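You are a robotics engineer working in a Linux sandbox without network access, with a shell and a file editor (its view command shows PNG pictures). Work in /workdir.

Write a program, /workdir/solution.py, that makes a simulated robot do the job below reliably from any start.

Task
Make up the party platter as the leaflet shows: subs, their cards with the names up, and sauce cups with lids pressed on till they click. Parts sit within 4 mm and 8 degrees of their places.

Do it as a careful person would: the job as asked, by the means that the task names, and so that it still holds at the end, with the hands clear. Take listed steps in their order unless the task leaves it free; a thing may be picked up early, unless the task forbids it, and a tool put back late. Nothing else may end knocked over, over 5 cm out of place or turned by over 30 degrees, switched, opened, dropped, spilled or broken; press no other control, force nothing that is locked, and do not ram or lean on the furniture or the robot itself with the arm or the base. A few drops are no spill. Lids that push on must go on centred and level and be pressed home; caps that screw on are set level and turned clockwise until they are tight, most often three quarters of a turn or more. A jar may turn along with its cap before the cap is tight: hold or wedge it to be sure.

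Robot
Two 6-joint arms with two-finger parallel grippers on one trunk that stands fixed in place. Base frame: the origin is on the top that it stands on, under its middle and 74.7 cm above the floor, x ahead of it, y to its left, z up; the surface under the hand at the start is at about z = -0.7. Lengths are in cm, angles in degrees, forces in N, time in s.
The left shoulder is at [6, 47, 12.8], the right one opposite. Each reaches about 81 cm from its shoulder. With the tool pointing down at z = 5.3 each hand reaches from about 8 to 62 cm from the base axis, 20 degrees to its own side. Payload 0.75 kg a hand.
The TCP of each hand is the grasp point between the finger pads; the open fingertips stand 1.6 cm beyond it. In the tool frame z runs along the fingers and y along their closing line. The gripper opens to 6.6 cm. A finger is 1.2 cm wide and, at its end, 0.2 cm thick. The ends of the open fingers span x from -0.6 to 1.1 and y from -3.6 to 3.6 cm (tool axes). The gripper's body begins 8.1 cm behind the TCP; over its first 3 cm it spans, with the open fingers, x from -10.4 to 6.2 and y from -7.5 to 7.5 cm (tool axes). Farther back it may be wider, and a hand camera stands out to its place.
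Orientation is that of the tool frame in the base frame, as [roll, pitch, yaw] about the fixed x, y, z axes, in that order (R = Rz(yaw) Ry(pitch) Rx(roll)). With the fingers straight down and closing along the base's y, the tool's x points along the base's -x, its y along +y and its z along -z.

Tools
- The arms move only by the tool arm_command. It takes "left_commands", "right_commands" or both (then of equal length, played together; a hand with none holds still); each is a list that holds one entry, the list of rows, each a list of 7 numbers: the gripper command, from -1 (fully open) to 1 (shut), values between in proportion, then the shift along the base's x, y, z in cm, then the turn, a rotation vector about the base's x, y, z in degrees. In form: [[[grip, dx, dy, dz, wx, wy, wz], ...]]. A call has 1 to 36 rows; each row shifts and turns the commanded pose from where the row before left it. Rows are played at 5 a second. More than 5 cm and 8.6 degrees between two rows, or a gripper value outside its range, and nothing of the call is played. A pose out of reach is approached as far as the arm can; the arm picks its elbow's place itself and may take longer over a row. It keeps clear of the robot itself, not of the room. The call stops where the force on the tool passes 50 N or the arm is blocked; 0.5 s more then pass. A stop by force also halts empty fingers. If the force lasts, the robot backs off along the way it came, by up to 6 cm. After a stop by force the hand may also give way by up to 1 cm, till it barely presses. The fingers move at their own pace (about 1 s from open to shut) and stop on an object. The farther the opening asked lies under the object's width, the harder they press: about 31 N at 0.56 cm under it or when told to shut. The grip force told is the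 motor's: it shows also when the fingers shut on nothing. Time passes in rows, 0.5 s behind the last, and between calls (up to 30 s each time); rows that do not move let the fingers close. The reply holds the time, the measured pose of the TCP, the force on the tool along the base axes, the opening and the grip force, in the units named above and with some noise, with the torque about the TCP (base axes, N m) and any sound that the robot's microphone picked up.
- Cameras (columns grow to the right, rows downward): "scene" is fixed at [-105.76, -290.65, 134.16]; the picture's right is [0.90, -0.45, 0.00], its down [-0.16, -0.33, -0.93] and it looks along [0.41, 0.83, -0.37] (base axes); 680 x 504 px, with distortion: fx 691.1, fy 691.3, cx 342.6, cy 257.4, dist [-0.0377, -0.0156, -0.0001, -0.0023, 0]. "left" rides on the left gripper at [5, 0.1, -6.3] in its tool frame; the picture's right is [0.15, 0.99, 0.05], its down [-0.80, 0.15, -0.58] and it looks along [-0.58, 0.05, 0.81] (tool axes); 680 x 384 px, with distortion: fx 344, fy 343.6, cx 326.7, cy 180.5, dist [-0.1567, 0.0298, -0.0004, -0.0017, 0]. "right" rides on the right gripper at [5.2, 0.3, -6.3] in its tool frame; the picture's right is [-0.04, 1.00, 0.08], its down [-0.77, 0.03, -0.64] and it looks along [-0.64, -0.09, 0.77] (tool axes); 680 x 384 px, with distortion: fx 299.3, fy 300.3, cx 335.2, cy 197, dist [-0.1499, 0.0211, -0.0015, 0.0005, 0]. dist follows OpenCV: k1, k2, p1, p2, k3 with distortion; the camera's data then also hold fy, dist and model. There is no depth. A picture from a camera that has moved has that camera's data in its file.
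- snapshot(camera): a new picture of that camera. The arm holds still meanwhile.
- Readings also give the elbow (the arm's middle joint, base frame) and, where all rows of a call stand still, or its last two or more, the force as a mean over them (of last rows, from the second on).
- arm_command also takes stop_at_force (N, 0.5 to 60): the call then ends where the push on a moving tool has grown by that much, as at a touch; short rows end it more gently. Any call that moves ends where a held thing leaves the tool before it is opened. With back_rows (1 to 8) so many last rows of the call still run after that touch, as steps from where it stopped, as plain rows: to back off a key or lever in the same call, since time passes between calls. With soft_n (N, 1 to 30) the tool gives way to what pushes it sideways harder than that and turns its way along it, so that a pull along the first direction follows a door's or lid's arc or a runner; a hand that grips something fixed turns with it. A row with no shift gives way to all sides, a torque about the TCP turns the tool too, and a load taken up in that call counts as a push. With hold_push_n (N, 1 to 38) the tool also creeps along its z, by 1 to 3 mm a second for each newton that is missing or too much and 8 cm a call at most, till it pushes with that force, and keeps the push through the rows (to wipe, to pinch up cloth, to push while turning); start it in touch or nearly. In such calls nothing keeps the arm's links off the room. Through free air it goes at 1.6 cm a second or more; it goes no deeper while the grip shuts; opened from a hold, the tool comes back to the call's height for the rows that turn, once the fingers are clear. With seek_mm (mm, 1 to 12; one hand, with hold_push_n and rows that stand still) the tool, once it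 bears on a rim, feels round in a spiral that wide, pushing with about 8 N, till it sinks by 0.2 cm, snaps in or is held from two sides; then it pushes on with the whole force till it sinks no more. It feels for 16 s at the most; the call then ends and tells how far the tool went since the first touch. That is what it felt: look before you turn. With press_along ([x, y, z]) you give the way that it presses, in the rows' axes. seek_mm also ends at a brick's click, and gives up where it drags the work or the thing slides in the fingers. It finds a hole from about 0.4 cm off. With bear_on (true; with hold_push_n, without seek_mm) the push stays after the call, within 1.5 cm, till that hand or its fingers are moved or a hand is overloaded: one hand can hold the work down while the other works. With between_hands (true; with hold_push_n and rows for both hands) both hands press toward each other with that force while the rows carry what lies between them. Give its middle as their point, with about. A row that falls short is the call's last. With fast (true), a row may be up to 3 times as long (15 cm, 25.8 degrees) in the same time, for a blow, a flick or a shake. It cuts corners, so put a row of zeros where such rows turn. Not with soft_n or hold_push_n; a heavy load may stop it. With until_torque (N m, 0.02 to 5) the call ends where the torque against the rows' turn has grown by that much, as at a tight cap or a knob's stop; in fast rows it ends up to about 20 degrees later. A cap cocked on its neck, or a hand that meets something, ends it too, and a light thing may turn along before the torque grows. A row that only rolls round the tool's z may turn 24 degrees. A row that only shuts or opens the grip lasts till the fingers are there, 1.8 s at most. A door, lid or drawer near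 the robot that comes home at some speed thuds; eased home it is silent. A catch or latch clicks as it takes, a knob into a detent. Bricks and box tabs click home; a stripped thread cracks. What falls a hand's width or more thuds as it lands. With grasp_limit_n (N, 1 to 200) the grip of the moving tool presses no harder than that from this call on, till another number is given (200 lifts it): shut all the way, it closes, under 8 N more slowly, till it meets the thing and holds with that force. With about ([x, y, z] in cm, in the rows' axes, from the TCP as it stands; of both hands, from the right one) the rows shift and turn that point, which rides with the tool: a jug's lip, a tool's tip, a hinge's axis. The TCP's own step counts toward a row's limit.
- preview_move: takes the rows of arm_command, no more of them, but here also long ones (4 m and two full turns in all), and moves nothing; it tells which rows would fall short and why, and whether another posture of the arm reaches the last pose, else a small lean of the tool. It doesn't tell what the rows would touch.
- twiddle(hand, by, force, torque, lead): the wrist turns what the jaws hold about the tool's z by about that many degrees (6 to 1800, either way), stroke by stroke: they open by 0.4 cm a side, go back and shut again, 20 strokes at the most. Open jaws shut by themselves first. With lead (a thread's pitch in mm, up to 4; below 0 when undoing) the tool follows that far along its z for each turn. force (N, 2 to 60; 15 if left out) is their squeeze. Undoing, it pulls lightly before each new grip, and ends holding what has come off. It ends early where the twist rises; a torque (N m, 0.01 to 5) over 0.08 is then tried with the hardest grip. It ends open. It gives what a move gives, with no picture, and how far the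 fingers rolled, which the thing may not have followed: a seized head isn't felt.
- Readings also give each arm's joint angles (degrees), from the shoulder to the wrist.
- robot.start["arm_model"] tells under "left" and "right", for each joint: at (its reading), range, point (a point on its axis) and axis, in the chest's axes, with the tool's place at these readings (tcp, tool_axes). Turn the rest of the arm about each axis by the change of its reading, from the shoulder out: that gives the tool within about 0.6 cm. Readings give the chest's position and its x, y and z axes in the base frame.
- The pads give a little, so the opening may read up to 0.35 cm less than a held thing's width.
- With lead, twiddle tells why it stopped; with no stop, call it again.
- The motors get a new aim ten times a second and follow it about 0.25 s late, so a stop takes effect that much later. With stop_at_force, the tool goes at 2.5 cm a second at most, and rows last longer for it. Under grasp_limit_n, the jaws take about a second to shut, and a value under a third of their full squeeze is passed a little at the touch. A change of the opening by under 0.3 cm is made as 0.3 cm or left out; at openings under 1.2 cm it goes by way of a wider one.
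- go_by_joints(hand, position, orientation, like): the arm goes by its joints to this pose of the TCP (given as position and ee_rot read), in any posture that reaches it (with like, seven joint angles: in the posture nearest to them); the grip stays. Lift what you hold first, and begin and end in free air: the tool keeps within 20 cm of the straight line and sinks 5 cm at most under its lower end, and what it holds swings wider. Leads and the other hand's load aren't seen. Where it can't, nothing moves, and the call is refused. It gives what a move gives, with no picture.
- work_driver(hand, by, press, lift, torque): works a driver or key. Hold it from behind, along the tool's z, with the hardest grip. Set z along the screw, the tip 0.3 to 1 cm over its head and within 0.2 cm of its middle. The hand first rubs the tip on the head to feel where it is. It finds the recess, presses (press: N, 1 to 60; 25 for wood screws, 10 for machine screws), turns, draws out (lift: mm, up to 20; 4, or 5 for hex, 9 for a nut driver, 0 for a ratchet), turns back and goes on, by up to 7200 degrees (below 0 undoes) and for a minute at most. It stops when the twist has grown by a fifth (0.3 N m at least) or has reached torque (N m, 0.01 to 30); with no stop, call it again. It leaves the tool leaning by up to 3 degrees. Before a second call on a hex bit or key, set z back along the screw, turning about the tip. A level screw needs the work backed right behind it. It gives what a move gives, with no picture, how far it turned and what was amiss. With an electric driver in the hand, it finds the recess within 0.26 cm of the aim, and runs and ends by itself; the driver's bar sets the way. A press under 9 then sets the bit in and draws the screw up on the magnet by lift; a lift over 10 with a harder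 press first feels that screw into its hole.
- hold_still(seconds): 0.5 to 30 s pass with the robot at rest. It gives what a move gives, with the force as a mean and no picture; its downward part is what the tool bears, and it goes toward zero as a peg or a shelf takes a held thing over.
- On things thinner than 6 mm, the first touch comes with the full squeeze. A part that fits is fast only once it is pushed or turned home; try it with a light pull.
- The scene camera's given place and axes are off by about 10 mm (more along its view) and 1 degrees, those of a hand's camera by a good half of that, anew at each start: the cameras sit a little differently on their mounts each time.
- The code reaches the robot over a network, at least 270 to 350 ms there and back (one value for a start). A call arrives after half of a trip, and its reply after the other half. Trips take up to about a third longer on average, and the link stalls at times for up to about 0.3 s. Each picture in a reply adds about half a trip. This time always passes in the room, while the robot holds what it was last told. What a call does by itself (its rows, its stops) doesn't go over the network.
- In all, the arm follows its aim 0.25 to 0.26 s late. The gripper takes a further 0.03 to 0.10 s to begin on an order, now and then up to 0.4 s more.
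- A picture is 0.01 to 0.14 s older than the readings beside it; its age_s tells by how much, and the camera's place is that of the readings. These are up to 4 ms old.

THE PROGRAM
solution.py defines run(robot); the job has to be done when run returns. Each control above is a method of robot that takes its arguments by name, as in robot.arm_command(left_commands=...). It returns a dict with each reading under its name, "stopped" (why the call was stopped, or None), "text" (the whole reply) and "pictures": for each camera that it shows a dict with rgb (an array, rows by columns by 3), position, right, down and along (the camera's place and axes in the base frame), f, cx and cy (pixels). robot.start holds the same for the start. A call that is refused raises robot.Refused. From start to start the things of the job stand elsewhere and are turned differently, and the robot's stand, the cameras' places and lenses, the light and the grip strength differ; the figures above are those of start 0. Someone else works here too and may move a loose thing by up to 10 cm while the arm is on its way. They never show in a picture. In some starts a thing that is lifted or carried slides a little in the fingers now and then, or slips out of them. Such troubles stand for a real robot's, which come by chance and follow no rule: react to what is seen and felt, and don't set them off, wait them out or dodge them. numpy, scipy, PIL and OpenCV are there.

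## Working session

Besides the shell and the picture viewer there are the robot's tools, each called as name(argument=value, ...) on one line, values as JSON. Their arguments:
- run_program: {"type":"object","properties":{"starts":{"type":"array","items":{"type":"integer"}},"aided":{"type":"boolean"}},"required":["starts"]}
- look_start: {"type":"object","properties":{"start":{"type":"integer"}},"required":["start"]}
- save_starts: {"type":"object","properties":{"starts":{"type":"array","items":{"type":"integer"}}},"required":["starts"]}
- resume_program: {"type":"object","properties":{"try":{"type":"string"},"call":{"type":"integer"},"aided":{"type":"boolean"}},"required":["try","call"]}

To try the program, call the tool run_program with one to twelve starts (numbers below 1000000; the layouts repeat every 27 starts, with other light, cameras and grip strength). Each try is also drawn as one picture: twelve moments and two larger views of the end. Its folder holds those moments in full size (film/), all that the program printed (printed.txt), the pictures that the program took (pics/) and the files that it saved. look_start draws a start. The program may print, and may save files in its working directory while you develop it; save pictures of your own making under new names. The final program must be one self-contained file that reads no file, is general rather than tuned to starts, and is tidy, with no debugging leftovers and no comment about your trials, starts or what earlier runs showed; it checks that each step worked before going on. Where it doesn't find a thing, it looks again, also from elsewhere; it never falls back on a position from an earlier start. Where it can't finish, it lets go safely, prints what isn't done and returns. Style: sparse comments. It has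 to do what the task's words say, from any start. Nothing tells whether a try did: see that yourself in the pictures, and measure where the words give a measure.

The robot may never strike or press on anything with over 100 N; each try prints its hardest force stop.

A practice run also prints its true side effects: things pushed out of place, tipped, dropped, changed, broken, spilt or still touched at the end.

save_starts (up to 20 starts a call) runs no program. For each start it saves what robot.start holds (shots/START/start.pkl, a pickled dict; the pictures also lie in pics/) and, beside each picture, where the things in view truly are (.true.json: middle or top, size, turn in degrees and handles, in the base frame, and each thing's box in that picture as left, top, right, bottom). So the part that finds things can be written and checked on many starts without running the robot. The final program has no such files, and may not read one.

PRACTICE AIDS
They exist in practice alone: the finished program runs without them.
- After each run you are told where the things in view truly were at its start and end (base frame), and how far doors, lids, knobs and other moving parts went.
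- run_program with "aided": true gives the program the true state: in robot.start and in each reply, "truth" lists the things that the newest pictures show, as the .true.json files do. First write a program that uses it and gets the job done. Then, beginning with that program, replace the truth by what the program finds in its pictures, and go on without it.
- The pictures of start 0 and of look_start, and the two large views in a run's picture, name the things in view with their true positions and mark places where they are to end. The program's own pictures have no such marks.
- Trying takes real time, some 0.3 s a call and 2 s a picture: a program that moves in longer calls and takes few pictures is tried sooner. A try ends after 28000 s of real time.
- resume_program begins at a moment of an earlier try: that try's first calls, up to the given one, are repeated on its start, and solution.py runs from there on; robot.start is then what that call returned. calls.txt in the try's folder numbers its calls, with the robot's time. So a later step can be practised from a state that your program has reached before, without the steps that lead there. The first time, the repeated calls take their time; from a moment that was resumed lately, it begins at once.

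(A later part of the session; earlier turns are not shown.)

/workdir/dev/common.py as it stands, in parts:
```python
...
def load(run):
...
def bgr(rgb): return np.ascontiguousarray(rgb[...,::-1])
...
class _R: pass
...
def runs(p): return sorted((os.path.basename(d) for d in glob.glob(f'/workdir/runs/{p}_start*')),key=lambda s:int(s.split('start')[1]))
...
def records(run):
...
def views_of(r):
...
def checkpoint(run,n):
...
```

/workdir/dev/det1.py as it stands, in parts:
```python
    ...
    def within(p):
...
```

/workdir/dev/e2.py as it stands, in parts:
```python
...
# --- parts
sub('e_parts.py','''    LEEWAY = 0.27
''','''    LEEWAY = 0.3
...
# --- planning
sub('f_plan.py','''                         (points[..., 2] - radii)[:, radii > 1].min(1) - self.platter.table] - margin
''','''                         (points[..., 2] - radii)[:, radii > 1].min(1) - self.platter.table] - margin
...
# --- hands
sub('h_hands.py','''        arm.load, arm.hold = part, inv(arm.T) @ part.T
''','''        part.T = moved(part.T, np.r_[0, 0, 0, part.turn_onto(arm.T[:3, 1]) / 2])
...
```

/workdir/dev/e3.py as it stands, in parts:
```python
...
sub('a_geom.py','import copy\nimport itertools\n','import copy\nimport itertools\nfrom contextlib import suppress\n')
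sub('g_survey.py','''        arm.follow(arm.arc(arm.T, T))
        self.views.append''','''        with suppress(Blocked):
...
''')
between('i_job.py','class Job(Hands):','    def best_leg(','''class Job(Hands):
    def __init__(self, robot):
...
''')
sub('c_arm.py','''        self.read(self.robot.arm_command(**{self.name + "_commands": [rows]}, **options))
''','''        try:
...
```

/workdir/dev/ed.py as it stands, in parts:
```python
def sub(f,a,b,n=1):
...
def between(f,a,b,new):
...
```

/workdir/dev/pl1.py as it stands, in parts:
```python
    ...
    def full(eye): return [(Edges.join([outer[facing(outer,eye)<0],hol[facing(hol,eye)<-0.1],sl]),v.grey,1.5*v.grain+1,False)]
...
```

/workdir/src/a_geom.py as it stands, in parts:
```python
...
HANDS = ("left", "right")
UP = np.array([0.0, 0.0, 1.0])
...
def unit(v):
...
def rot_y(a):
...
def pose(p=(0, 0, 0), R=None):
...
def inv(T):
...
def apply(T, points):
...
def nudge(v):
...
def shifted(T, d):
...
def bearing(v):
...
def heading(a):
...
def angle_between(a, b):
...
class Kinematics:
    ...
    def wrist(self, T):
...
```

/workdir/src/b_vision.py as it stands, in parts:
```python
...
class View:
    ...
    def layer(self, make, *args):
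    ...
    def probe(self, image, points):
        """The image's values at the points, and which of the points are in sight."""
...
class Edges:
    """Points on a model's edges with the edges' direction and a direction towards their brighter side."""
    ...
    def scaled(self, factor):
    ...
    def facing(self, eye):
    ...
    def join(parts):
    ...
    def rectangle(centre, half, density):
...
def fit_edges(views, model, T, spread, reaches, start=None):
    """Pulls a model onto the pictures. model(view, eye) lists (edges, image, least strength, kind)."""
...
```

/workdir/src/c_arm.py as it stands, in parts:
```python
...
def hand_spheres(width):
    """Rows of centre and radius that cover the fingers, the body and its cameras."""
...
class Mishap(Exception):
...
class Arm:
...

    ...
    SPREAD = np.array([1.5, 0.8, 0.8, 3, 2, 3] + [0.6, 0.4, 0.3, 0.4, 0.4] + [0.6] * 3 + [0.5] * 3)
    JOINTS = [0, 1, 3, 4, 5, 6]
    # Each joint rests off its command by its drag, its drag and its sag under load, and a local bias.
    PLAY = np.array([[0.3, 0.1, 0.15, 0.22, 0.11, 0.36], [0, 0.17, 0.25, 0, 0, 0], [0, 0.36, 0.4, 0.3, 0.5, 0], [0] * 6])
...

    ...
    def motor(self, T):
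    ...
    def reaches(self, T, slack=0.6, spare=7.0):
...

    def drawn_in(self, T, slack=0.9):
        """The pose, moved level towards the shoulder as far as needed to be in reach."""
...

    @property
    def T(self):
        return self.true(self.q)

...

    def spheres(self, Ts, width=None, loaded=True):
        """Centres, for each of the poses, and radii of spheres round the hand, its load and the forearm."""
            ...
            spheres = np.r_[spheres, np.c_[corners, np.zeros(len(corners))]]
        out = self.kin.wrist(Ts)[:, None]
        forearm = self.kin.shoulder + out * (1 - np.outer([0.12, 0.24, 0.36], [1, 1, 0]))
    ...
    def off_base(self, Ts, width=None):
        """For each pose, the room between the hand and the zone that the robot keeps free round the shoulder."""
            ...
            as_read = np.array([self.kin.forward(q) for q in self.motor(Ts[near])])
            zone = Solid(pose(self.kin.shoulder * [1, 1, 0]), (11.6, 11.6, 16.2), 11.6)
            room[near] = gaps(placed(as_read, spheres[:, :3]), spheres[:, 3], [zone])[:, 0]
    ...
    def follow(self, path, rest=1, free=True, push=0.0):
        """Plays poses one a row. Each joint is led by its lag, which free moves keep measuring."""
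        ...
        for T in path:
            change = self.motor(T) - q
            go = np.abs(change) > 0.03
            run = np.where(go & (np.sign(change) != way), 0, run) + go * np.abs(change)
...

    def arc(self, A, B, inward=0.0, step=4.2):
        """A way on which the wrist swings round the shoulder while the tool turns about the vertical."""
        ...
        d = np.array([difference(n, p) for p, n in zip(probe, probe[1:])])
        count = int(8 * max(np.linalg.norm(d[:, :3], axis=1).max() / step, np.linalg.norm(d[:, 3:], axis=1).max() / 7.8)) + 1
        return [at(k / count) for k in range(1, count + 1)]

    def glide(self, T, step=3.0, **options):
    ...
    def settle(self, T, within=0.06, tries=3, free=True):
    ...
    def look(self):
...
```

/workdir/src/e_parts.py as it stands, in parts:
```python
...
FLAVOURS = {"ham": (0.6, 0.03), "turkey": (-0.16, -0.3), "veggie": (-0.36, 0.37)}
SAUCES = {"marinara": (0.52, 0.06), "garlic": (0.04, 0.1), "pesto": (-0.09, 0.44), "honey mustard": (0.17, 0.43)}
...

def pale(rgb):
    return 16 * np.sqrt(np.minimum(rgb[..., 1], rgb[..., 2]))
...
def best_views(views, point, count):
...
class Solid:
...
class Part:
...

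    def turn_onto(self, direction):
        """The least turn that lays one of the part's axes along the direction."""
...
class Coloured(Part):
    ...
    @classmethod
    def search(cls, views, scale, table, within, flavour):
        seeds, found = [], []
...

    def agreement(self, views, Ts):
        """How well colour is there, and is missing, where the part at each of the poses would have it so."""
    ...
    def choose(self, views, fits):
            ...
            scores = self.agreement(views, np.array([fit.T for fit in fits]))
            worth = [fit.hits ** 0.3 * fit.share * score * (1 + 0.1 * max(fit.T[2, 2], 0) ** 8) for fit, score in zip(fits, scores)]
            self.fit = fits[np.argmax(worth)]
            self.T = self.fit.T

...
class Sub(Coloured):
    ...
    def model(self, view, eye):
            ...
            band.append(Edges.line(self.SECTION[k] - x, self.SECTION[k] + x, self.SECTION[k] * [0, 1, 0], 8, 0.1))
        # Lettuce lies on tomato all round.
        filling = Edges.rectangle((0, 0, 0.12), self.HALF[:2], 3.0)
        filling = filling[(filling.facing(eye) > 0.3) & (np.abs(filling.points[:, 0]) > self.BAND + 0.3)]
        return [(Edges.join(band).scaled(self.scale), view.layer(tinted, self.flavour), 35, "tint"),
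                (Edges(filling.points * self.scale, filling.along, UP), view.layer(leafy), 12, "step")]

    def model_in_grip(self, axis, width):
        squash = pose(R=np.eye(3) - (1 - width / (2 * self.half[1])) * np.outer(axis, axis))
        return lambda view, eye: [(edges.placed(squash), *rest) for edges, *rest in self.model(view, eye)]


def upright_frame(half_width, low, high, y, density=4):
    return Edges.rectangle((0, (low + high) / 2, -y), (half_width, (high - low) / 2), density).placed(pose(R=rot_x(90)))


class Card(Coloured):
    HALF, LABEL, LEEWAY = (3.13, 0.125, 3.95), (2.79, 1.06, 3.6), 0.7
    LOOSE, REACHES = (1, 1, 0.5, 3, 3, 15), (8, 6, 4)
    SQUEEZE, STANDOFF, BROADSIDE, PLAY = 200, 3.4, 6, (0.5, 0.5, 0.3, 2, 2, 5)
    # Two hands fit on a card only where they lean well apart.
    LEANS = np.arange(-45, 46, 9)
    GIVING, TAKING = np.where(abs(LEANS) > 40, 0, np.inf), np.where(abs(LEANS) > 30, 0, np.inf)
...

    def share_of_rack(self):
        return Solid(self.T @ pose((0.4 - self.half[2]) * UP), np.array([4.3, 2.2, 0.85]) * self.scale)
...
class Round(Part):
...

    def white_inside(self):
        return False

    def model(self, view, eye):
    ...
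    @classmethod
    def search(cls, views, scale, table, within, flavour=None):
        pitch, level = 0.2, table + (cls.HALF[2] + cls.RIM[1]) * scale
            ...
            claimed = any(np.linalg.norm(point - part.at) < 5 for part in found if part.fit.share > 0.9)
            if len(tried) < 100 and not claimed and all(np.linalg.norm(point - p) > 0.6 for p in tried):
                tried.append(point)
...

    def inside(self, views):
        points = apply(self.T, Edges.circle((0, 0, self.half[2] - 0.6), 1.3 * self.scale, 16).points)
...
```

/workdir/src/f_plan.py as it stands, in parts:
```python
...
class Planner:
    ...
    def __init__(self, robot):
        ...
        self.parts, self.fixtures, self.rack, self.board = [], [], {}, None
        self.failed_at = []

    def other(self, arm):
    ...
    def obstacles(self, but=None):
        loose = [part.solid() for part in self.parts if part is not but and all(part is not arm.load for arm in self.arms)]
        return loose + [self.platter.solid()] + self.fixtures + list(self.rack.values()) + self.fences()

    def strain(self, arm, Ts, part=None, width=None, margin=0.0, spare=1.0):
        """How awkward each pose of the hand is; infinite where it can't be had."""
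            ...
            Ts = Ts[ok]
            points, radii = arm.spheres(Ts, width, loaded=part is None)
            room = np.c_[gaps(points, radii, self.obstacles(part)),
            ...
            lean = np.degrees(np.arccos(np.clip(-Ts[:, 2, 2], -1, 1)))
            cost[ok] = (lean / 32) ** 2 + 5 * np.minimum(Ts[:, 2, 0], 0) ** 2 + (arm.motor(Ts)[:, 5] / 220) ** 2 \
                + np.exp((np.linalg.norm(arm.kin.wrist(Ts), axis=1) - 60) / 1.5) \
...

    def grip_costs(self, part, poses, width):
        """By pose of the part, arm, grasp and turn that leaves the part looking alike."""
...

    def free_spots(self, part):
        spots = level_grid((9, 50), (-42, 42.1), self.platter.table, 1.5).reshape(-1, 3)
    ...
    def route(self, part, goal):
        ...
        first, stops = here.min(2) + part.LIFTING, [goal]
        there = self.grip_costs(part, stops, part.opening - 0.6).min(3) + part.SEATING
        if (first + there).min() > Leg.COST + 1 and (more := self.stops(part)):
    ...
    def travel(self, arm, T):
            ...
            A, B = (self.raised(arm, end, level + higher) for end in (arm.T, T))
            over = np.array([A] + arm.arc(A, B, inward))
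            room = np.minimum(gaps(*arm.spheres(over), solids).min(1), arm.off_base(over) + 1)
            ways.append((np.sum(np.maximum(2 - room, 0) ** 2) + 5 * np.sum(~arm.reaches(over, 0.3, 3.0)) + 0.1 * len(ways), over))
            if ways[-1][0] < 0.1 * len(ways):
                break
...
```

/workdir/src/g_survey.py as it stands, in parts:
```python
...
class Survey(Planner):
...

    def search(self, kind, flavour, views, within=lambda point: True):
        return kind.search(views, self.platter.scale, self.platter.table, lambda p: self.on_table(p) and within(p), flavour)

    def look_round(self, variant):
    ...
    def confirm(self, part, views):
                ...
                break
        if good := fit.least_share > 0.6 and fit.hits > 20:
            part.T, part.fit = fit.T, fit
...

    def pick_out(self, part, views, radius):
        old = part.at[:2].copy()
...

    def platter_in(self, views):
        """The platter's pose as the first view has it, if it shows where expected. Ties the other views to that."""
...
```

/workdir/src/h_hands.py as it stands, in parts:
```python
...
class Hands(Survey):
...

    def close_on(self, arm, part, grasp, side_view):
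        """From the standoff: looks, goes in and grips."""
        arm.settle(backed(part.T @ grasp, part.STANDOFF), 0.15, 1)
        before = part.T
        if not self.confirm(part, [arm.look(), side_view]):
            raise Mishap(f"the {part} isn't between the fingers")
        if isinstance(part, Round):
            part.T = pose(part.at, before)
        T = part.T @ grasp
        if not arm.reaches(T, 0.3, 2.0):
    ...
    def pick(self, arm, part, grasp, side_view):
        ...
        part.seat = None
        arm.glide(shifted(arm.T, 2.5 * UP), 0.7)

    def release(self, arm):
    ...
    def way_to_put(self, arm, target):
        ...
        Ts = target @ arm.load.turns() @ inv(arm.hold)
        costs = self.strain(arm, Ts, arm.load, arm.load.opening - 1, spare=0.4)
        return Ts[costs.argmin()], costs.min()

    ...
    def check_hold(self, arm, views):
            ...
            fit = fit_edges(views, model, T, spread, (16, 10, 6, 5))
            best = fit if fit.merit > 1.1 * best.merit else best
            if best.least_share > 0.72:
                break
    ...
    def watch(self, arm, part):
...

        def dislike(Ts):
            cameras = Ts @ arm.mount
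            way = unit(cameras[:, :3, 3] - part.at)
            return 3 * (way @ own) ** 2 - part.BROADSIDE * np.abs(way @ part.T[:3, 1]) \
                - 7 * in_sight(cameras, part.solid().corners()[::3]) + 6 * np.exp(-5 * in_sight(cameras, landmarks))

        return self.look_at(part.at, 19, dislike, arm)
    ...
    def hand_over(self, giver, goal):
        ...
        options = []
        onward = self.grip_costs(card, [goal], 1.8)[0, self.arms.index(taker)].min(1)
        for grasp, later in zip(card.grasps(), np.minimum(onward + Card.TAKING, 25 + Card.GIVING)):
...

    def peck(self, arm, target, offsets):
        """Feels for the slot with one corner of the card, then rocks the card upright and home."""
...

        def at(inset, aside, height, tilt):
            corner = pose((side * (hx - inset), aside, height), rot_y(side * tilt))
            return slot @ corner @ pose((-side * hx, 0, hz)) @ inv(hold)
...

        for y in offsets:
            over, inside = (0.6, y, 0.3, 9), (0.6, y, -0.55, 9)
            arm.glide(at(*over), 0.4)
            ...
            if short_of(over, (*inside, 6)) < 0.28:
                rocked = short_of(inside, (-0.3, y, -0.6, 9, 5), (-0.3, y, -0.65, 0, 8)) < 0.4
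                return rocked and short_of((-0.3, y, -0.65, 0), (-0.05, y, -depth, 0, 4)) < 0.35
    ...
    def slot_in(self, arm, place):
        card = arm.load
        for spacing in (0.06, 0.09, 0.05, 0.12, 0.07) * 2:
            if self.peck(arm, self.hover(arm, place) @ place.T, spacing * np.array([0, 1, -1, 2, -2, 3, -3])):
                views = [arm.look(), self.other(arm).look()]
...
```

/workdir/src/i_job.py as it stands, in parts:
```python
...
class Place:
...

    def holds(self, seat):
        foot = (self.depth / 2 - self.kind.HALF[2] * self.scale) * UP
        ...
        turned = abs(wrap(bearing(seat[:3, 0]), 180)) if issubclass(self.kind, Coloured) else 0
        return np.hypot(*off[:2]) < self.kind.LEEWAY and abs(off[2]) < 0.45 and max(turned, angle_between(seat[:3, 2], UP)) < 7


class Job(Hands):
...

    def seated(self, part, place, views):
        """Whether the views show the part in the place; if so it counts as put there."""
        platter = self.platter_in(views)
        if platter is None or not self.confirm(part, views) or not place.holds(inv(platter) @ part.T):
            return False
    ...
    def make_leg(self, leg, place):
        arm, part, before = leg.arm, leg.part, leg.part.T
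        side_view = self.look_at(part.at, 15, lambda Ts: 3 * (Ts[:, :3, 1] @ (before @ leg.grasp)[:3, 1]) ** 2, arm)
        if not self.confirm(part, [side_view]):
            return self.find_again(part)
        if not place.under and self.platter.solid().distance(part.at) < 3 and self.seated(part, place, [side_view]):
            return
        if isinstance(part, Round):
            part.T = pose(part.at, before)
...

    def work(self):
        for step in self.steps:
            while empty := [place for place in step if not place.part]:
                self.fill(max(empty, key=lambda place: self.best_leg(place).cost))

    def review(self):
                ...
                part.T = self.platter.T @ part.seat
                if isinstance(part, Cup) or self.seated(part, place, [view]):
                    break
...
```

```bash
cd /workdir/dev && cat replay.py; ls /tmp/stock | tr '\n' ' '; cat plan1.py; cat ed.py; ls ../runs | sed 's/_start/:/' | tr '\n' ' '
```

```text
from common import *
import re
class Replay:
    class Refused(Exception): pass
    def __init__(s,run):
        s.run=run; s.lines=[l for l in open(f'/workdir/runs/{run}/log.txt')]; s.k=0
        p=f'/workdir/runs/{run}/start.pkl'
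        s.start=pickle.load(open(p if os.path.exists(p) else f'/workdir/shots/{run.split("start")[1]}/start.pkl','rb'))
        s.files={}
        for h in HANDS:
            shots=[k for k,l in enumerate(s.lines) if l.split()[1]=='snapshot' and h in l]
            files=sorted(glob.glob(f'/workdir/runs/{run}/pics/*_{h}.png'),key=lambda f:int(os.path.basename(f).split('_')[0]))
            s.files.update(zip(shots,files[-len(shots):]))
    def arm_command(s,**k):
        if s.k not in s.files:
            s.last={'text':'','stopped':None}
            for a,v in re.findall(r'((?:left|right)_[a-z_ ]+): (\[[^\]]*\]|[-\d.]+)',s.lines[s.k]): s.last[a]=json.loads(v)
            s.k+=1
        return s.last
    def snapshot(s,camera):
        while s.k not in s.files: s.k+=1; assert s.k<len(s.lines)
        f=s.files[s.k]; s.k+=1; assert camera in f
        j=json.load(open(f[:-3]+'json')); j['rgb']=cv2.imread(f)[...,::-1]
        return {'pictures':{camera:j}}
0.pkl 1.pkl 11.pkl 12.pkl 13.pkl 14.pkl 15.pkl 16.pkl 17.pkl 18.pkl 19.pkl 2.pkl 20.pkl 21.pkl 22.pkl 24.pkl 25.pkl 26.pkl 27.pkl 3.pkl 4.pkl 5.pkl 6.pkl 7.pkl 77.pkl 8.pkl 91.pkl from common import *
import multiprocessing as mp, time
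cv2.setNumThreads(1)
def one(n):
    j=pickle.load(open(f'/tmp/stock/{n}.pkl','rb')); j.failed_at=[]; pl=j.platter; s=pl.scale; t0=time.time(); out=[]
    seat=lambda K,c,dz=0: pl.T@pose((np.array(c)+(K.HALF[2]-pl.DEPTH+dz)*UP)*s)
    steps=[[(Sub,f,seat(Sub,c)) for c in col] for f,col in zip(FLAVOURS,pl.POCKETS)]+[[(Card,f,seat(Card,c)) for f,c in zip(FLAVOURS,pl.SLOTS)]]
    steps+=[[(Cup,f,seat(Cup,c))] for f,c in zip(SAUCES,pl.WELLS)]+[[(Lid,None,seat(Cup,c,1.85))] for c in pl.WELLS]
    for step in steps:
        while step:
            legs=[min((j.route(p,g) for p in j.parts if isinstance(p,K) and p.flavour==f and p.seat is None),key=lambda l:l.cost) for K,f,g in (step if step[0][0] is Card else step[:1])]
            k=np.argmax([l.cost for l in legs]); leg=legs[k]; K,f,g=step.pop(k); p=leg.part; w=K.__name__[:2]+f'{leg.cost:.0f}:'
            for _ in range(5):
                T=p.T@leg.grasp
                w+=leg.arm.name[0].upper()+f'{angle_between(T[:3,2],-UP)*-np.sign(T[2,0]):.0f}'
                if leg.stop is None: w+='H'; break
                if leg.last or leg.cost>99: break
                p.T=leg.stop; w+='w'*int(leg.stop[2,3]>pl.table+4.25*s); leg=j.route(p,g)
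            p.T=g; p.seat=1; out.append(w.replace('-0','0'))
    return f'{n} {time.time()-t0:.0f}s '+' '.join(out)
if __name__=='__main__':
    with mp.Pool(2) as pool:
        for o in pool.imap(one,sys.argv[1:] or sorted(int(f[:-4]) for f in os.listdir('/tmp/stock'))): print(o,flush=True)
def sub(f,a,b,n=1):
    f='/workdir/src/'+f; t=open(f).read(); assert t.count(a)==n,(f,a,t.count(a)); open(f,'w').write(t.replace(a,b))
def between(f,a,b,new):
    f='/workdir/src/'+f; t=open(f).read(); assert t.count(a)==1,(f,a,t.count(a)); i=t.index(a); j=t.index(b,i+1) if b else len(t); open(f,'w').write(t[:i]+new+t[j:])
002:1 004:0 005:0 006:0 006:10 006:13 006:24 006:3 006:5 007:0 007:16 008:0 008:13 008:16 008:5 009:0 009:16 013:1 013:2 013:27 013:3 013:4 013:5 013:6 013:7 013:8 014:11 014:12 014:13 014:14 014:15 014:16 014:17 014:9 014:91 015:18 015:19 015:20 015:21 015:22 015:24 015:25 015:26 015:77 016:0 017:0 018:0 019:0 020:0 021:0 022:0 023:0 024:0 025:0 026:1 026:2 026:3 026:4 026:5 026:6 027:6 028:1 028:2 028:3 028:4 028:5 028:6 029:4 030:1 030:11 030:16 030:18 030:19 030:2 030:22 030:3 030:4 030:6 030:8 030:91 
```

```bash
cd /workdir/dev && cat > t2.py <<'E'
from common import *
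def leaf(rgb): return 128+400*(2*rgb[...,1]-rgb[...,0]-rgb[...,2])/(rgb.sum(-1)+30)
zs=np.arange(-0.9,1.0,0.15); print(' '*12,zs.round(1))
for run in runs('030'):
    P={0:[],1:[]}
    for r in records(run):
        p=r['part']
        if r['name']=='confirm' and isinstance(p,Sub) and (r['fit'].share>0.9 or run.endswith('22')) and r['n']<200:
            for v in views_of(r):
                T=r['fit'].T; eye=apply(inv(T),v.T[:3,3])/p.scale
                f=Edges.rectangle((0,0,0),p.HALF[:2],3.0); f=f[(f.facing(eye)>0.3)&(np.abs(f.points[:,0])>p.BAND+0.3)]
                if not len(f): continue
                val,seen=v.probe(v.layer(leaf),apply(T,(f.points[:,None]+zs[:,None]*UP)*p.scale))
                ok=seen.all(1)
                if run.endswith('22') and r['n']>135:
                    if r['n'] in (139,141,163,177): print('  wrong',r['n'],val[ok].mean(0).round()-128)
                    continue
                for k in (0,1): P[k]+=list(val[ok&(np.abs(f.bright[:,k])>.5)])
    for k in (0,1):
        if P[k]: print(run[9:],'end ' if k==0 else 'side',len(P[k]),np.mean(P[k],0).round().astype(int)-128)
E
python3 t2.py
```

```text
             [-0.9 -0.8 -0.6 -0.4 -0.3 -0.1  0.   0.2  0.3  0.5  0.6  0.8  0.9]
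1 side 6 [ -19  -17  -17  -27  -95 -124  -85   30   96   35  -49  -65  -64]
2 side 6 [-55 -58 -40 -18 -48 -94 -46  42  90  54   4  -6  -5]
3 side 12 [-18 -21 -17 -34 -60 -55  11  64  60  29   5   1   0]
4 side 6 [ -55  -52  -28  -12  -63 -119  -78   47   92   41    5   -4   -6]
6 end  14 [ -23  -25  -28  -35  -69 -105  -89    3   59   29   -4  -15  -16]
6 side 12 [ -50  -45  -35  -34  -74 -119  -72   11   60   30  -20  -38  -40]
8 side 18 [ -21  -22  -10    2  -36 -113  -87   40  116   85   28    9    6]
11 side 6 [-52 -56 -43 -24 -30 -64 -60  12  80  74  32   9   5]
18 end  16 [ -42  -44  -19    5  -41 -117  -68   63  121   75   38   31   31]
18 side 18 [-18 -17  -7  -3 -47 -96 -66  41 106  88  40  19  17]
19 end  8 [-38 -33 -30 -31 -33 -23  -1  17  17  10   3  -1  -1]
19 side 24 [-31 -30 -23 -20 -33 -49 -34  13  44  39  15  -3 -11]
  wrong 139 [ -37.   -6.   50.   69.  -83. -122. -112.  -32.  -36.  -73.  -78.  -84.  -58.]
  wrong 141 [ -22.   -7.   56.   99.  -38. -124. -122.  -38.  -33.  -89.  -92.  -88.  -44.]
  wrong 141 [ -38.  -10.   46.   74.  -72. -121. -116.  -38.  -31.  -72.  -78.  -80.  -61.]
  wrong 163 [   7.   10.   59.  119.   44. -110. -128.  -26.   19.  -25.  -35.  -35.  -16.]
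  wrong 163 [  13.   18.   48.   81.    2. -110. -124.  -21.    9.  -36.  -46.  -42.   -8.]
  wrong 177 [  16.   19.   46.  103.   32. -118. -128.  -46.    7.  -36.  -54.  -53.  -18.]
22 side 6 [ -56  -54  -26   -4  -59 -125  -96   43  117   69   19    9   11]
91 side 12 [ -48  -46  -37  -32  -88 -120  -68   13   50    1  -36  -42  -42]
```

```bash
cd /workdir/dev && cp -r ../src /tmp/src030 && cat > e1.py <<'E'
from ed import *
# A: which way up a sub is
sub('e_parts.py','''def pale(rgb):''','''def lettuce(rgb):
    return 128 + 400 * (3 * rgb[..., 1] - rgb.sum(-1)) / (rgb.sum(-1) + 30)


def pale(rgb):''')
sub('e_parts.py','''    def turn_onto(self, direction):''','''    def flipped(self, views, T):
        """From -1 to 1: how far the views speak for top and bottom being the other way round than at this pose."""
        return 0.0

    def end_on(self, eyes):
        """From 0 to 1: how little of the part shows from each of these places."""
        return 0.0

    def tipped(self, Ts, grasps):
        """The hand's poses while it leads the part in, for its poses once the part is seated."""
        return Ts

    def turn_onto(self, direction):''')
sub('e_parts.py','''    def agreement(self, views, Ts):''','''    def end_on(self, eyes):
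        return (unit(eyes - self.at) @ self.T[:3, 0]) ** 4

    def agreement(self, views, Ts):''')
sub('e_parts.py','''            worth = [fit.hits ** 0.3 * fit.share * score * (1 + 0.1 * max(fit.T[2, 2], 0) ** 8) for fit, score in zip(fits, scores)]
''','''            worth = [fit.hits ** 0.3 * fit.share * score * (1 + 0.1 * max(fit.T[2, 2], 0) ** 8)
                     * (1 - 0.3 * self.flipped(views, fit.T)) for fit, score in zip(fits, scores)]
''')
sub('e_parts.py','''        # Lettuce lies on tomato all round.
        filling = Edges.rectangle((0, 0, 0.12), self.HALF[:2], 3.0)
        filling = filling[(filling.facing(eye) > 0.3) & (np.abs(filling.points[:, 0]) > self.BAND + 0.3)]
        return [(Edges.join(band).scaled(self.scale), view.layer(tinted, self.flavour), 35, "tint"),
                (Edges(filling.points * self.scale, filling.along, UP), view.layer(leafy), 12, "step")]
''','''        return [(Edges.join(band).scaled(self.scale), view.layer(tinted, self.flavour), 35, "tint"),
                (self.filling(eye), view.layer(leafy), 12, "step")]

    def filling(self, eye):
        """The line on which lettuce lies on tomato, as far as it faces the eye."""
        line = Edges.rectangle((0, 0, 0.12), self.HALF[:2], 3.0)
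        line = line[(line.facing(eye) > 0.3) & (np.abs(line.points[:, 0]) > self.BAND + 0.3)]
        return Edges(line.points * self.scale, line.along, UP)

    def flipped(self, views, T):
        votes = []
        for view in views:
            line = self.filling(apply(inv(T), view.T[:3, 3]) / self.scale).points
            if len(line):
                green, seen = view.probe(view.layer(lettuce), apply(T, line[:, None] + np.outer((0.2, -0.62), UP)))
                votes += list(np.tanh((green[:, 1] - green[:, 0]) / 50)[seen.all(1)])
        return np.sum(votes) / (len(votes) + 1)
''')
sub('e_parts.py','''    def share_of_rack(self):''','''    def tipped(self, Ts, grasps):
        corners = [pose(self.half * (side, 0, -1)) for side in (-1, 1)]
        tips = np.array([at @ pose(R=rot_y(side * self.TILT)) @ inv(at) for side, at in zip((-1, 1), corners)])
        return Ts @ np.linalg.inv(grasps) @ tips[(grasps[..., 0, 3] > 0) * 1] @ grasps

    def share_of_rack(self):''')
sub('e_parts.py','''HALF, LABEL, LEEWAY = (3.13, 0.125, 3.95), (2.79, 1.06, 3.6), 0.7''','''HALF, LABEL, LEEWAY, TILT = (3.13, 0.125, 3.95), (2.79, 1.06, 3.6), 0.7, 9''')
sub('g_survey.py','''fit.least_share > 0.6 and fit.hits > 20:''','''fit.least_share > 0.6 and fit.hits > 20 and part.flipped(views, fit.T) < 0.5:''')

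# E, G: joint ends, and the load near the shoulder
sub('c_arm.py','''            change = self.motor(T) - q
''','''            change = np.clip(self.motor(T), *(self.kin.limits + [3, -3]).T) - q
''')
sub('c_arm.py','''    @property
    def T(self):''','''    def drawn_out(self, T):
        """The pose, moved level as far as needed for the load to rise clear of the shoulder."""
        if not self.load:
            return T
        out = self.load_points(T) - self.kin.shoulder
        return shifted(T, heading(bearing(out.mean(0))) * max(self.ZONE[0] + 0.3 - np.hypot(*out.T[:2]).min(), 0))

    @property
    def T(self):''')
between('c_arm.py','''    def spheres(self''','''        out = self.kin.wrist(Ts)[:, None]''','''    def load_points(self, T):
        corners = apply(T @ self.hold @ inv(self.load.T), self.load.solid().corners()[1::4])
        return np.linspace(corners, corners[[1, 2, 3, 0, 5, 6, 7, 4]], 3, endpoint=False).reshape(-1, 3)

    def spheres(self, Ts, width=None, loaded=True):
        """Centres, for each of the poses, and radii of spheres round the hand, its load and the forearm."""
        spheres = hand_spheres(width or max(self.width, self.asked))
        if self.load and loaded:
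            spheres = np.r_[spheres, self.load_points(pose()) @ np.eye(3, 4)]
''')
sub('c_arm.py','''        corners = apply(T @ self.hold @ inv(self.load.T), self.load.solid().corners()[1::4])
        return np.linspace(corners, corners[[1, 2, 3, 0, 5, 6, 7, 4]], 3, endpoint=False).reshape(-1, 3)
''','''        rings = apply(T @ self.hold @ inv(self.load.T), self.load.solid().corners()[::2]).reshape(2, -1, 3)
        return np.linspace(rings, np.roll(rings, 1, 1), 3, endpoint=False).reshape(-1, 3)
''')
sub('c_arm.py','''Solid(pose(self.kin.shoulder * [1, 1, 0]), (11.6, 11.6, 16.2), 11.6)''','''Solid(pose(self.kin.shoulder * [1, 1, 0]), self.ZONE, self.ZONE[0])''')
sub('c_arm.py','''    JOINTS = [0, 1, 3, 4, 5, 6]
''','''    JOINTS, ZONE = [0, 1, 3, 4, 5, 6], (11.6, 11.6, 16.2)
''')

# C: poses at the end of the reach cost more instead of being ruled out
between('f_plan.py','''    def strain(self''','''            points, radii = arm.spheres(Ts, width, loaded''','''    def strain(self, arm, Ts, part=None, width=None, margin=0.0):
        """How awkward each pose of the hand is; infinite where it can't be had."""
        cost = np.full(len(Ts), np.inf)
        ok = Ts[:, 2, 2] < -0.55
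        for probe in (Ts, shifted(Ts, 2.5 * UP)):
            if ok.any():
                ok[ok] = arm.reaches(probe[ok], 0.45, 4.5)
        if ok.any():
            Ts = Ts[ok]
            tight = sum(~arm.reaches(probe, slack, spare) for probe in (Ts, shifted(Ts, 3 * UP), backed(Ts, 5))
                        for slack, spare in ((0.9, 10), (0.6, 7)))
''')
sub('f_plan.py','''            cost[ok] = (lean / 32) ** 2 + 5''','''            cost[ok] = 3 * tight + (lean / 32) ** 2 + 5''')
sub('h_hands.py','''        costs = self.strain(arm, Ts, arm.load, arm.load.opening - 1, spare=0.4)
''','''        costs = self.strain(arm, Ts, arm.load, arm.load.opening - 1)
''')
# D: the tipped card counts in the plan
between('f_plan.py','''    def grip_costs(self''','''    def free_spots''','''    def grip_costs(self, part, poses, width, seating=False):
        """By pose of the part, arm, grasp and turn that leaves the part looking alike."""
        Ts = np.array(poses)[:, None, None] @ part.turns() @ part.grasps()[:, None]
        stages = np.array(part.leading_in(Ts, part.grasps()[:, None]) if seating else [Ts])
        return np.stack([self.strain(arm, stages.reshape(-1, 4, 4), part, width).reshape(stages.shape[:4]).mean(0)
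                         for arm in self.arms], 1)

''')
sub('e_parts.py','''    def tipped(self, Ts, grasps):
        """The hand's poses while it leads the part in, for its poses once the part is seated."""
        return Ts
''','''    def leading_in(self, Ts, grasps):
        """The poses that the hand goes through to seat the part, for each pose that it ends in."""
        return [Ts]
''')
sub('e_parts.py','''    def tipped(self, Ts, grasps):''','''    def leading_in(self, Ts, grasps):''')
sub('e_parts.py','''return Ts @ np.linalg.inv(grasps) @ tips[(grasps[..., 0, 3] > 0) * 1] @ grasps''','''return [Ts, Ts @ np.linalg.inv(grasps) @ tips[(grasps[..., 0, 3] > 0) * 1] @ grasps]''')
sub('f_plan.py','''self.grip_costs(part, stops, part.opening - 0.6).min(3)''','''self.grip_costs(part, stops, part.opening - 0.6, True).min(3)''')
sub('h_hands.py','''self.grip_costs(card, [goal], 1.8)[0''','''self.grip_costs(card, [goal], 1.8, True)[0''')
sub('i_job.py','''                self.fill(max(empty, key=lambda place: self.best_leg(place).cost))
''','''                self.fill(min(itertools.permutations(empty), key=self.order_cost)[0])
''')
sub('i_job.py','''    def work(self):''','''    def order_cost(self, places):
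        """What it costs to fill the places in this order, each part then being in the way of the later ones."""
        cost = 0
        for k, place in enumerate(places):
            self.reserved = [p.kind(self.platter.T @ p.T, p.scale).solid() for p in places[:k]]
            cost += min(self.best_leg(place).cost, 200)
        self.reserved = []
        return cost

    def work(self):''')
sub('f_plan.py','''        self.failed_at = []
''','''        self.failed_at, self.reserved = [], []
''')
sub('f_plan.py','''return loose + [self.platter.solid()] + self.fixtures + list(self.rack.values()) + self.fences()''','''return [*loose, self.platter.solid(), *self.fixtures, *self.rack.values(), *self.reserved, *self.fences()]''')
# B: finer check of the way
sub('f_plan.py','''            over = np.array([A] + arm.arc(A, B, inward))
            room = np.minimum(gaps(*arm.spheres(over), solids).min(1), arm.off_base(over) + 1)
            ways.append((np.sum(np.maximum(2 - room, 0) ** 2) + 5 * np.sum(~arm.reaches(over, 0.3, 3.0)) + 0.1 * len(ways), over))
''','''            probes = np.array([A] + arm.arc(A, B, inward, 3))
            room = np.minimum(gaps(*arm.spheres(probes), solids).min(1), arm.off_base(probes) + 1)
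            risk = np.sum(np.maximum(2 - room, 0) ** 3) / 2 + 2 * np.sum(~arm.reaches(probes, 0.3, 3.0))
            ways.append((risk + 0.1 * len(ways), [A] + arm.arc(A, B, inward)))
''')
sub('c_arm.py','''def arc(self, A, B, inward=0.0, step=4.2):''','''def arc(self, A, B, inward=0.0, fineness=1):''')
sub('c_arm.py','''        count = int(8 * max(np.linalg.norm(d[:, :3], axis=1).max() / step, np.linalg.norm(d[:, 3:], axis=1).max() / 7.8)) + 1
''','''        count = int(8 * fineness * (np.linalg.norm(d.reshape(-1, 2, 3), axis=2) / [4.2, 7.8]).max()) + 1
''')
E
python3 e1.py && cat > plan1.py <<'E'
from common import *
import multiprocessing as mp, time
cv2.setNumThreads(1)
def one(n):
    j=pickle.load(open(f'/tmp/stock/{n}.pkl','rb')); j.__class__=Job; j.failed_at=[]; j.reserved=[]; pl=j.platter; s=pl.scale; t0=time.time(); out=[]
    j.get_bearings=j.take_stock=lambda: 0; j.read_leaflet=lambda: (list(FLAVOURS),list(SAUCES)); j.prepare()
    def fill(place):
        leg=j.best_leg(place); p=leg.part; g=pl.T@place.T; w=place.kind.__name__[:2]+(place.flavour[0].upper() if place.kind is Card else '')+f'{leg.cost:.0f}:'; c=leg.cost
        for _ in range(5):
            T=p.T@leg.grasp
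            w+=leg.arm.name[0].upper()+f'{angle_between(T[:3,2],-UP)*-np.sign(T[2,0]):.0f}'
            if leg.stop is None: w+='H'; break
            if leg.last or leg.cost>99: break
            p.T=leg.stop; w+='w'*int(leg.stop[2,3]>pl.table+4.25*s); leg=j.route(p,g)
        p.T=g; p.seat=place.T; place.part=p
        if c>6.5: out.append(w.replace('-0','0'))
    j.fill=fill; j.work()
    return f'{n} {time.time()-t0:.0f}s '+' '.join(out)
if __name__=='__main__':
    with mp.Pool(2) as pool:
        for o in pool.imap(one,sys.argv[1:] or sorted(int(f[:-4]) for f in os.listdir('/tmp/stock'))): print(o,flush=True)
E
python3 plan1.py
```

```text
0 4s 
1 2s 
2 4s 
3 2s CaT8:R-45H CaH8:R-45H
4 6s Su7:L23R0 Li7:R-18L9
5 4s 
6 4s CaH8:R-45H CaT7:R-44
7 7s 
8 2s CaT8:R-45H CaH8:R-45H
11 12s Su21:L-45R-54
12 3s CaH8:R-45H
13 4s Su8:L9R0 CaH8:R-45H
14 3s CaT8:R-45H CaH8:R-45H
15 3s CaT7:R-46 CaH8:R-45H
16 9s 
17 4s 
18 5s Su8:L-30L0 CaT8:R-45H
19 5s Su11:L-34L0 CaH8:R-45H
20 6s 
21 5s 
22 10s Su22:L43L-54 CaT8:L-45
24 5s 
25 6s 
26 5s 
27 10s Su18:L-43R-54
77 14s Su18:L37L-54
91 12s Su19:L-46R-54 Su8:L-18R0 CaH8:R-45H
```

```bash
cd /workdir/dev && cat > e2.py <<'E'
from ed import *
sub('c_arm.py','''np.clip(self.motor(T), *(self.kin''','''np.clip(self.motor(self.drawn_in(T, 0.25)), *(self.kin''')
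between('h_hands.py','''    def close_on(self''','''        if isinstance(part, Round):''','''    def close_on(self, arm, part, grasp, side_view):
        """From the standoff: looks, goes in and grips."""
        arm.settle(backed(part.T @ grasp, part.STANDOFF), 0.15, 1)
        before = part.T
        if not self.confirm(part, [arm.look(), side_view]):
            if not self.other(arm).load:
                self.find_again(part)
            raise Mishap(f"the {part} wasn't between the fingers")
''')
sub('h_hands.py','''        arm.glide(shifted(arm.T, 2.5 * UP), 0.7)
''','''        loose = shifted(arm.T, 1.3 * UP)
        arm.follow(arm.line(arm.T, loose, 0.7) + arm.line(loose, arm.drawn_out(shifted(loose, 1.2 * UP)), 0.7))
''')
sub('h_hands.py','''            best = fit if fit.merit > 1.1 * best.merit else best
''','''            if fit.merit * (0.3 + fit.least_share) > (1.1 + abs(swing) / 80) * best.merit * (0.3 + best.least_share):
                best = fit
''')
sub('h_hands.py','''    def peck(self, arm, target, offsets):''','''    def peck(self, arm, target, offsets, tilt):''')
sub('h_hands.py','''        def at(inset, aside, height, tilt):
            corner = pose((side * (hx - inset), aside, height), rot_y(side * tilt))''','''        def at(inset, aside, height, lean):
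            corner = pose((side * (hx - inset), aside, height), rot_y(side * lean))''')
sub('h_hands.py','''        for y in offsets:
            over, inside = (0.6, y, 0.3, 9), (0.6, y, -0.55, 9)''','''        while tilt > 2 and self.strain(arm, at(0.6, 0, -0.55, tilt)[None], card)[0] > 60:
            tilt -= 2
        for y in offsets:
            over, inside = (0.6, y, 0.3, tilt), (0.6, y, -0.55, tilt)''')
sub('h_hands.py','''(-0.3, y, -0.6, 9, 5)''','''(-0.3, y, -0.6, tilt, 5)''')
sub('h_hands.py','''        for spacing in (0.06, 0.09, 0.05, 0.12, 0.07) * 2:
            if self.peck(arm, self.hover(arm, place) @ place.T, spacing * np.array([0, 1, -1, 2, -2, 3, -3])):''','''        for spacing, share in zip((0.06, 0.09, 0.05, 0.12, 0.07), (1, 1, 0.55, 1, 0.35)):
            offsets = spacing * np.array([0, 1, -1, 2, -2, 3, -3])
            if self.peck(arm, self.hover(arm, place) @ place.T, offsets, share * card.TILT):''')
# tolerance of the last look
sub('i_job.py','''    def holds(self, seat):''','''    def holds(self, seat, slack=0.0):''')
sub('i_job.py','''        return np.hypot(*off[:2]) < self.kind.LEEWAY and abs(off[2]) < 0.45 and max(turned, angle_between(seat[:3, 2], UP)) < 7
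''','''        near = np.hypot(*off[:2]) < self.kind.LEEWAY + slack and abs(off[2]) < 0.45 + slack
        return near and max(turned, angle_between(seat[:3, 2], UP)) < 7 + 10 * slack
''')
sub('i_job.py','''    def seated(self, part, place, views):''','''    def seated(self, part, place, views, slack=0.0):''')
sub('i_job.py','''not place.holds(inv(platter) @ part.T):''','''not place.holds(inv(platter) @ part.T, slack):''')
sub('i_job.py','''self.seated(part, place, [view]):''','''self.seated(part, place, [view], 0.2):''')
between('i_job.py','''        side_view = self.look_at(''','''        if not self.confirm(part, [side_view])''','''
        def dislike(Ts):
            return 3 * (Ts[:, :3, 1] @ (before @ leg.grasp)[:3, 1]) ** 2 + 6 * part.end_on((Ts @ arm.mount)[:, :3, 3])

        side_view = self.look_at(part.at, 15, dislike, arm)
''')
sub('i_job.py','''        if not place.under and self.platter.solid().distance(part.at) < 3 and self.seated(part, place, [side_view]):
            return
''','''        on_platter = not place.under and self.platter.solid().distance(part.at) < 3
        if on_platter and self.seated(part, place, [side_view], 0.01 * len(self.failed_at)):
            return
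''')
# H: things that have fallen onto something
sub('e_parts.py','''    def search(cls, views, scale, table, within, flavour):''','''    def search(cls, views, scale, table, within, flavour, fallen):''')
sub('e_parts.py','''    def search(cls, views, scale, table, within, flavour=None):''','''    def search(cls, views, scale, table, within, flavour, fallen):''')
between('e_parts.py','''            if len(tried) < 100 and not claimed''','''    def inside(self''','''            if len(tried) < (30 if fallen else 100) and not claimed and all(np.linalg.norm(point - p) > 0.6 for p in tried):
                tried.append(point)
                part = cls(pose(point - cls.RIM[1] * scale * UP), scale, flavour)
                if part.home_in(best_views(views, point, 5), fallen) > 0.55 and abs(part.at[2] - table - part.half[2]) < 1.2:
                    found.append(part)
        return found

    def home_in(self, views, fallen):
        self.colour = self.inside(views)
        if fallen:
            Ts = [self.T @ nudge((0, 0, 0, *lean)) for lean in [(0, 0, 0)] + [25 * heading(a) for a in range(0, 360, 72)]]
            self.fit = max((fit_edges(views, self.model, T, (1, 1, 1, 12, 12, 0.01), (12, 8, 5, 4)) for T in Ts),
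                           key=lambda fit: fit.merit)
        else:
            self.fit = fit_edges(views, self.model, self.T, (0.6, 0.6, 0.04, 0.6, 0.6, 0.01), (6, 4, 4))
        self.T = self.fit.T
        if self.fit.hits <= 30:
            return 0
        self.colour = self.inside(views)
        return self.fit.share - 0.15 * fallen

''')
sub('g_survey.py','''    def search(self, kind, flavour, views, within=lambda point: True):
        return kind.search(views, self.platter.scale, self.platter.table, lambda p: self.on_table(p) and within(p), flavour)
''','''    def search(self, kind, flavour, views, within=lambda point: True, height=0.0):
        """Finds on the table, or lying anyhow on something of about that height."""
        return kind.search(views, self.platter.scale, self.platter.table + height,
                           lambda point: self.on_table(point) and within(point), flavour, height > 0)
''')
between('g_survey.py','''    def pick_out(self''','''    def platter_in(self''','''    def pick_out(self, part, views, radius, heights=(0,)):
        """Takes the part to be the first of its sort, that near to where it was, which isn't known as another."""
        old = part.at[:2].copy()
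        alike = [other for other in self.parts if other is not part and (isinstance(part, Round) or str(other) == str(part))]
        for height in heights:
            for find in distinct(self.search(type(part), part.flavour, views, lambda p: np.hypot(*(p[:2] - old)) < radius, height)):
                known = any(np.linalg.norm(find.mark - other.mark) < (3 if type(other) is type(part) else 0.4) for other in alike)
                if not known and not (isinstance(part, Cup) and np.linalg.norm(find.colour - part.colour) > 0.2):
                    part.T, part.fit, part.seat = find.T, find.fit, None
                    return True
        return False

    def find_again(self, part):
        point, views = np.r_[part.at[:2], self.platter.table + 2], []
        for distance, heights in ((20, ()), (22, (0,)), (25, (0,)), (28, (0, 1, 2.8, 4.6))):
            seen_from = np.array([view.tool[:3, 0] for view in views] + [np.zeros(3)])
            views.append(self.look_at(point, distance, lambda Ts: 2 * (Ts[:, :3, 0] @ seen_from.T).max(1) + 9 * (Ts[:, 2, 3] < 12)))
            if self.pick_out(part, views, 22, heights):
                break
        else:
            if not any(self.pick_out(part, self.look_round(variant), 200, (0, 1, 2.8)) for variant in (0, 1)):
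                raise Failure(f"the {part} is nowhere to be seen")
        for card in self.rack if part in self.rack else ():
            if card.seat is None and self.pick_out(card, views, 15) and card.T[2, 2] > 0.9:
                self.rack[card] = card.share_of_rack()

''')
sub('e_parts.py','''    @property
    def opening(self):''','''    @property
    def mark(self):
        """The middle of what the part is recognised by."""
        return self.at

    @property
    def opening(self):''')
sub('e_parts.py','''    def white_inside(self):
        return False
''','''    @property
    def mark(self):
        return apply(self.T, self.RIM[1] * self.scale * UP)

    def white_inside(self):
        return False
''')
E
python3 e2.py && cat >> common.py <<'E'
def view_at(job,run,n,cache={}):
    if run not in cache:
        cache[run]={}
        for h in HANDS:
            shots=[int(l.split()[0]) for l in open(f'/workdir/runs/{run}/log.txt') if l.split()[1]=='snapshot' and h in l]
            files=sorted(glob.glob(f'/workdir/runs/{run}/pics/*_{h}.png'),key=lambda f:int(os.path.basename(f).split('_')[0]))
            cache[run].update(zip(shots,files[-len(shots):]))
    if n not in cache[run]: return None
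    f=cache[run][n]; h=f[:-4].split('_')[-1]; j=json.load(open(f[:-3]+'json')); j['rgb']=cv2.imread(f)[...,::-1]
    arm=job.arms[HANDS.index(h)]; r=_R(); r.snapshot=lambda camera:{'pictures':{h:j}}; arm.robot=r; arm.width=6.45
    v=arm.look(); v.n=n; return v
E
cat > t2.py <<'E'
from common import *
import time
run='030_start2'
for ck,a,b,at in ((583,597,606,(26.5,2)),(749,752,761,(28.5,-13)),(749,761,780,(28.5,-13))):
    job,steps,n=checkpoint(run,ck); job.reserved=[]
    views=[v for n in range(a+1,b+1) if (v:=view_at(job,run,n))]
    print([v.n for v in views],job.platter.table)
    for h in (0,1,2.8,4.6):
        t0=time.time()
        for f in distinct(job.search(Lid,None,views,lambda p:np.hypot(*(p[:2]-at))<22 or b==780,h)): print('  ',h,f.at,f.fit.hits,round(f.fit.share,2),round(angle_between(f.T[:3,2],UP)),min(np.linalg.norm(f.mark-o.mark) for o in job.parts).round(2))
    print(round(time.time()-t0,1))
    ims=[bgr(v.rgb) for v in views[:4]]; cv2.imwrite(f'/tmp/m{a}.png',cv2.resize(np.vstack([np.hstack(ims[:2]),np.hstack(ims[2:])]),None,fx=.8,fy=.8))
E
python3 t2.py
```

```text
[600, 602, 604, 606] -0.7843528368719995
   1 [ 25.98 -16.41   1.48] 48 1.0 0 2.38
   2.8 [25.94  1.01  3.4 ] 183 0.95 10 0.74
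   2.8 [ 25.97 -16.32   1.56] 48 1.0 0 2.26
   4.6 [25.94  1.01  3.4 ] 183 0.95 10 0.74
2.0
[755, 757, 759, 761] -0.7843528368719995
   1 [29.69  6.08  0.81] 57 0.89 26 6.58
   1 [24.96  2.02  1.38] 39 0.81 29 2.54
   2.8 [26.08 -7.08  3.04] 176 0.99 3 0.24
   2.8 [ 25.87 -14.64   3.  ] 185 0.96 2 0.06
   2.8 [ 25.35 -22.27   2.81] 83 0.78 8 0.17
   2.8 [25.51  1.66  2.32] 40 0.83 30 1.49
   2.8 [30.35  5.12  2.36] 52 0.72 28 5.89
   4.6 [26.34  0.83  3.98] 43 0.9 32 0.61
3.5
[764, 766, 768, 771, 773, 775, 778, 780] -0.7843528368719995
   2.8 [ 25.85 -14.62   3.07] 73 1.0 2 0.09
   4.6 [ 25.75 -14.66   3.19] 48 1.0 2 0.2
1.8
```

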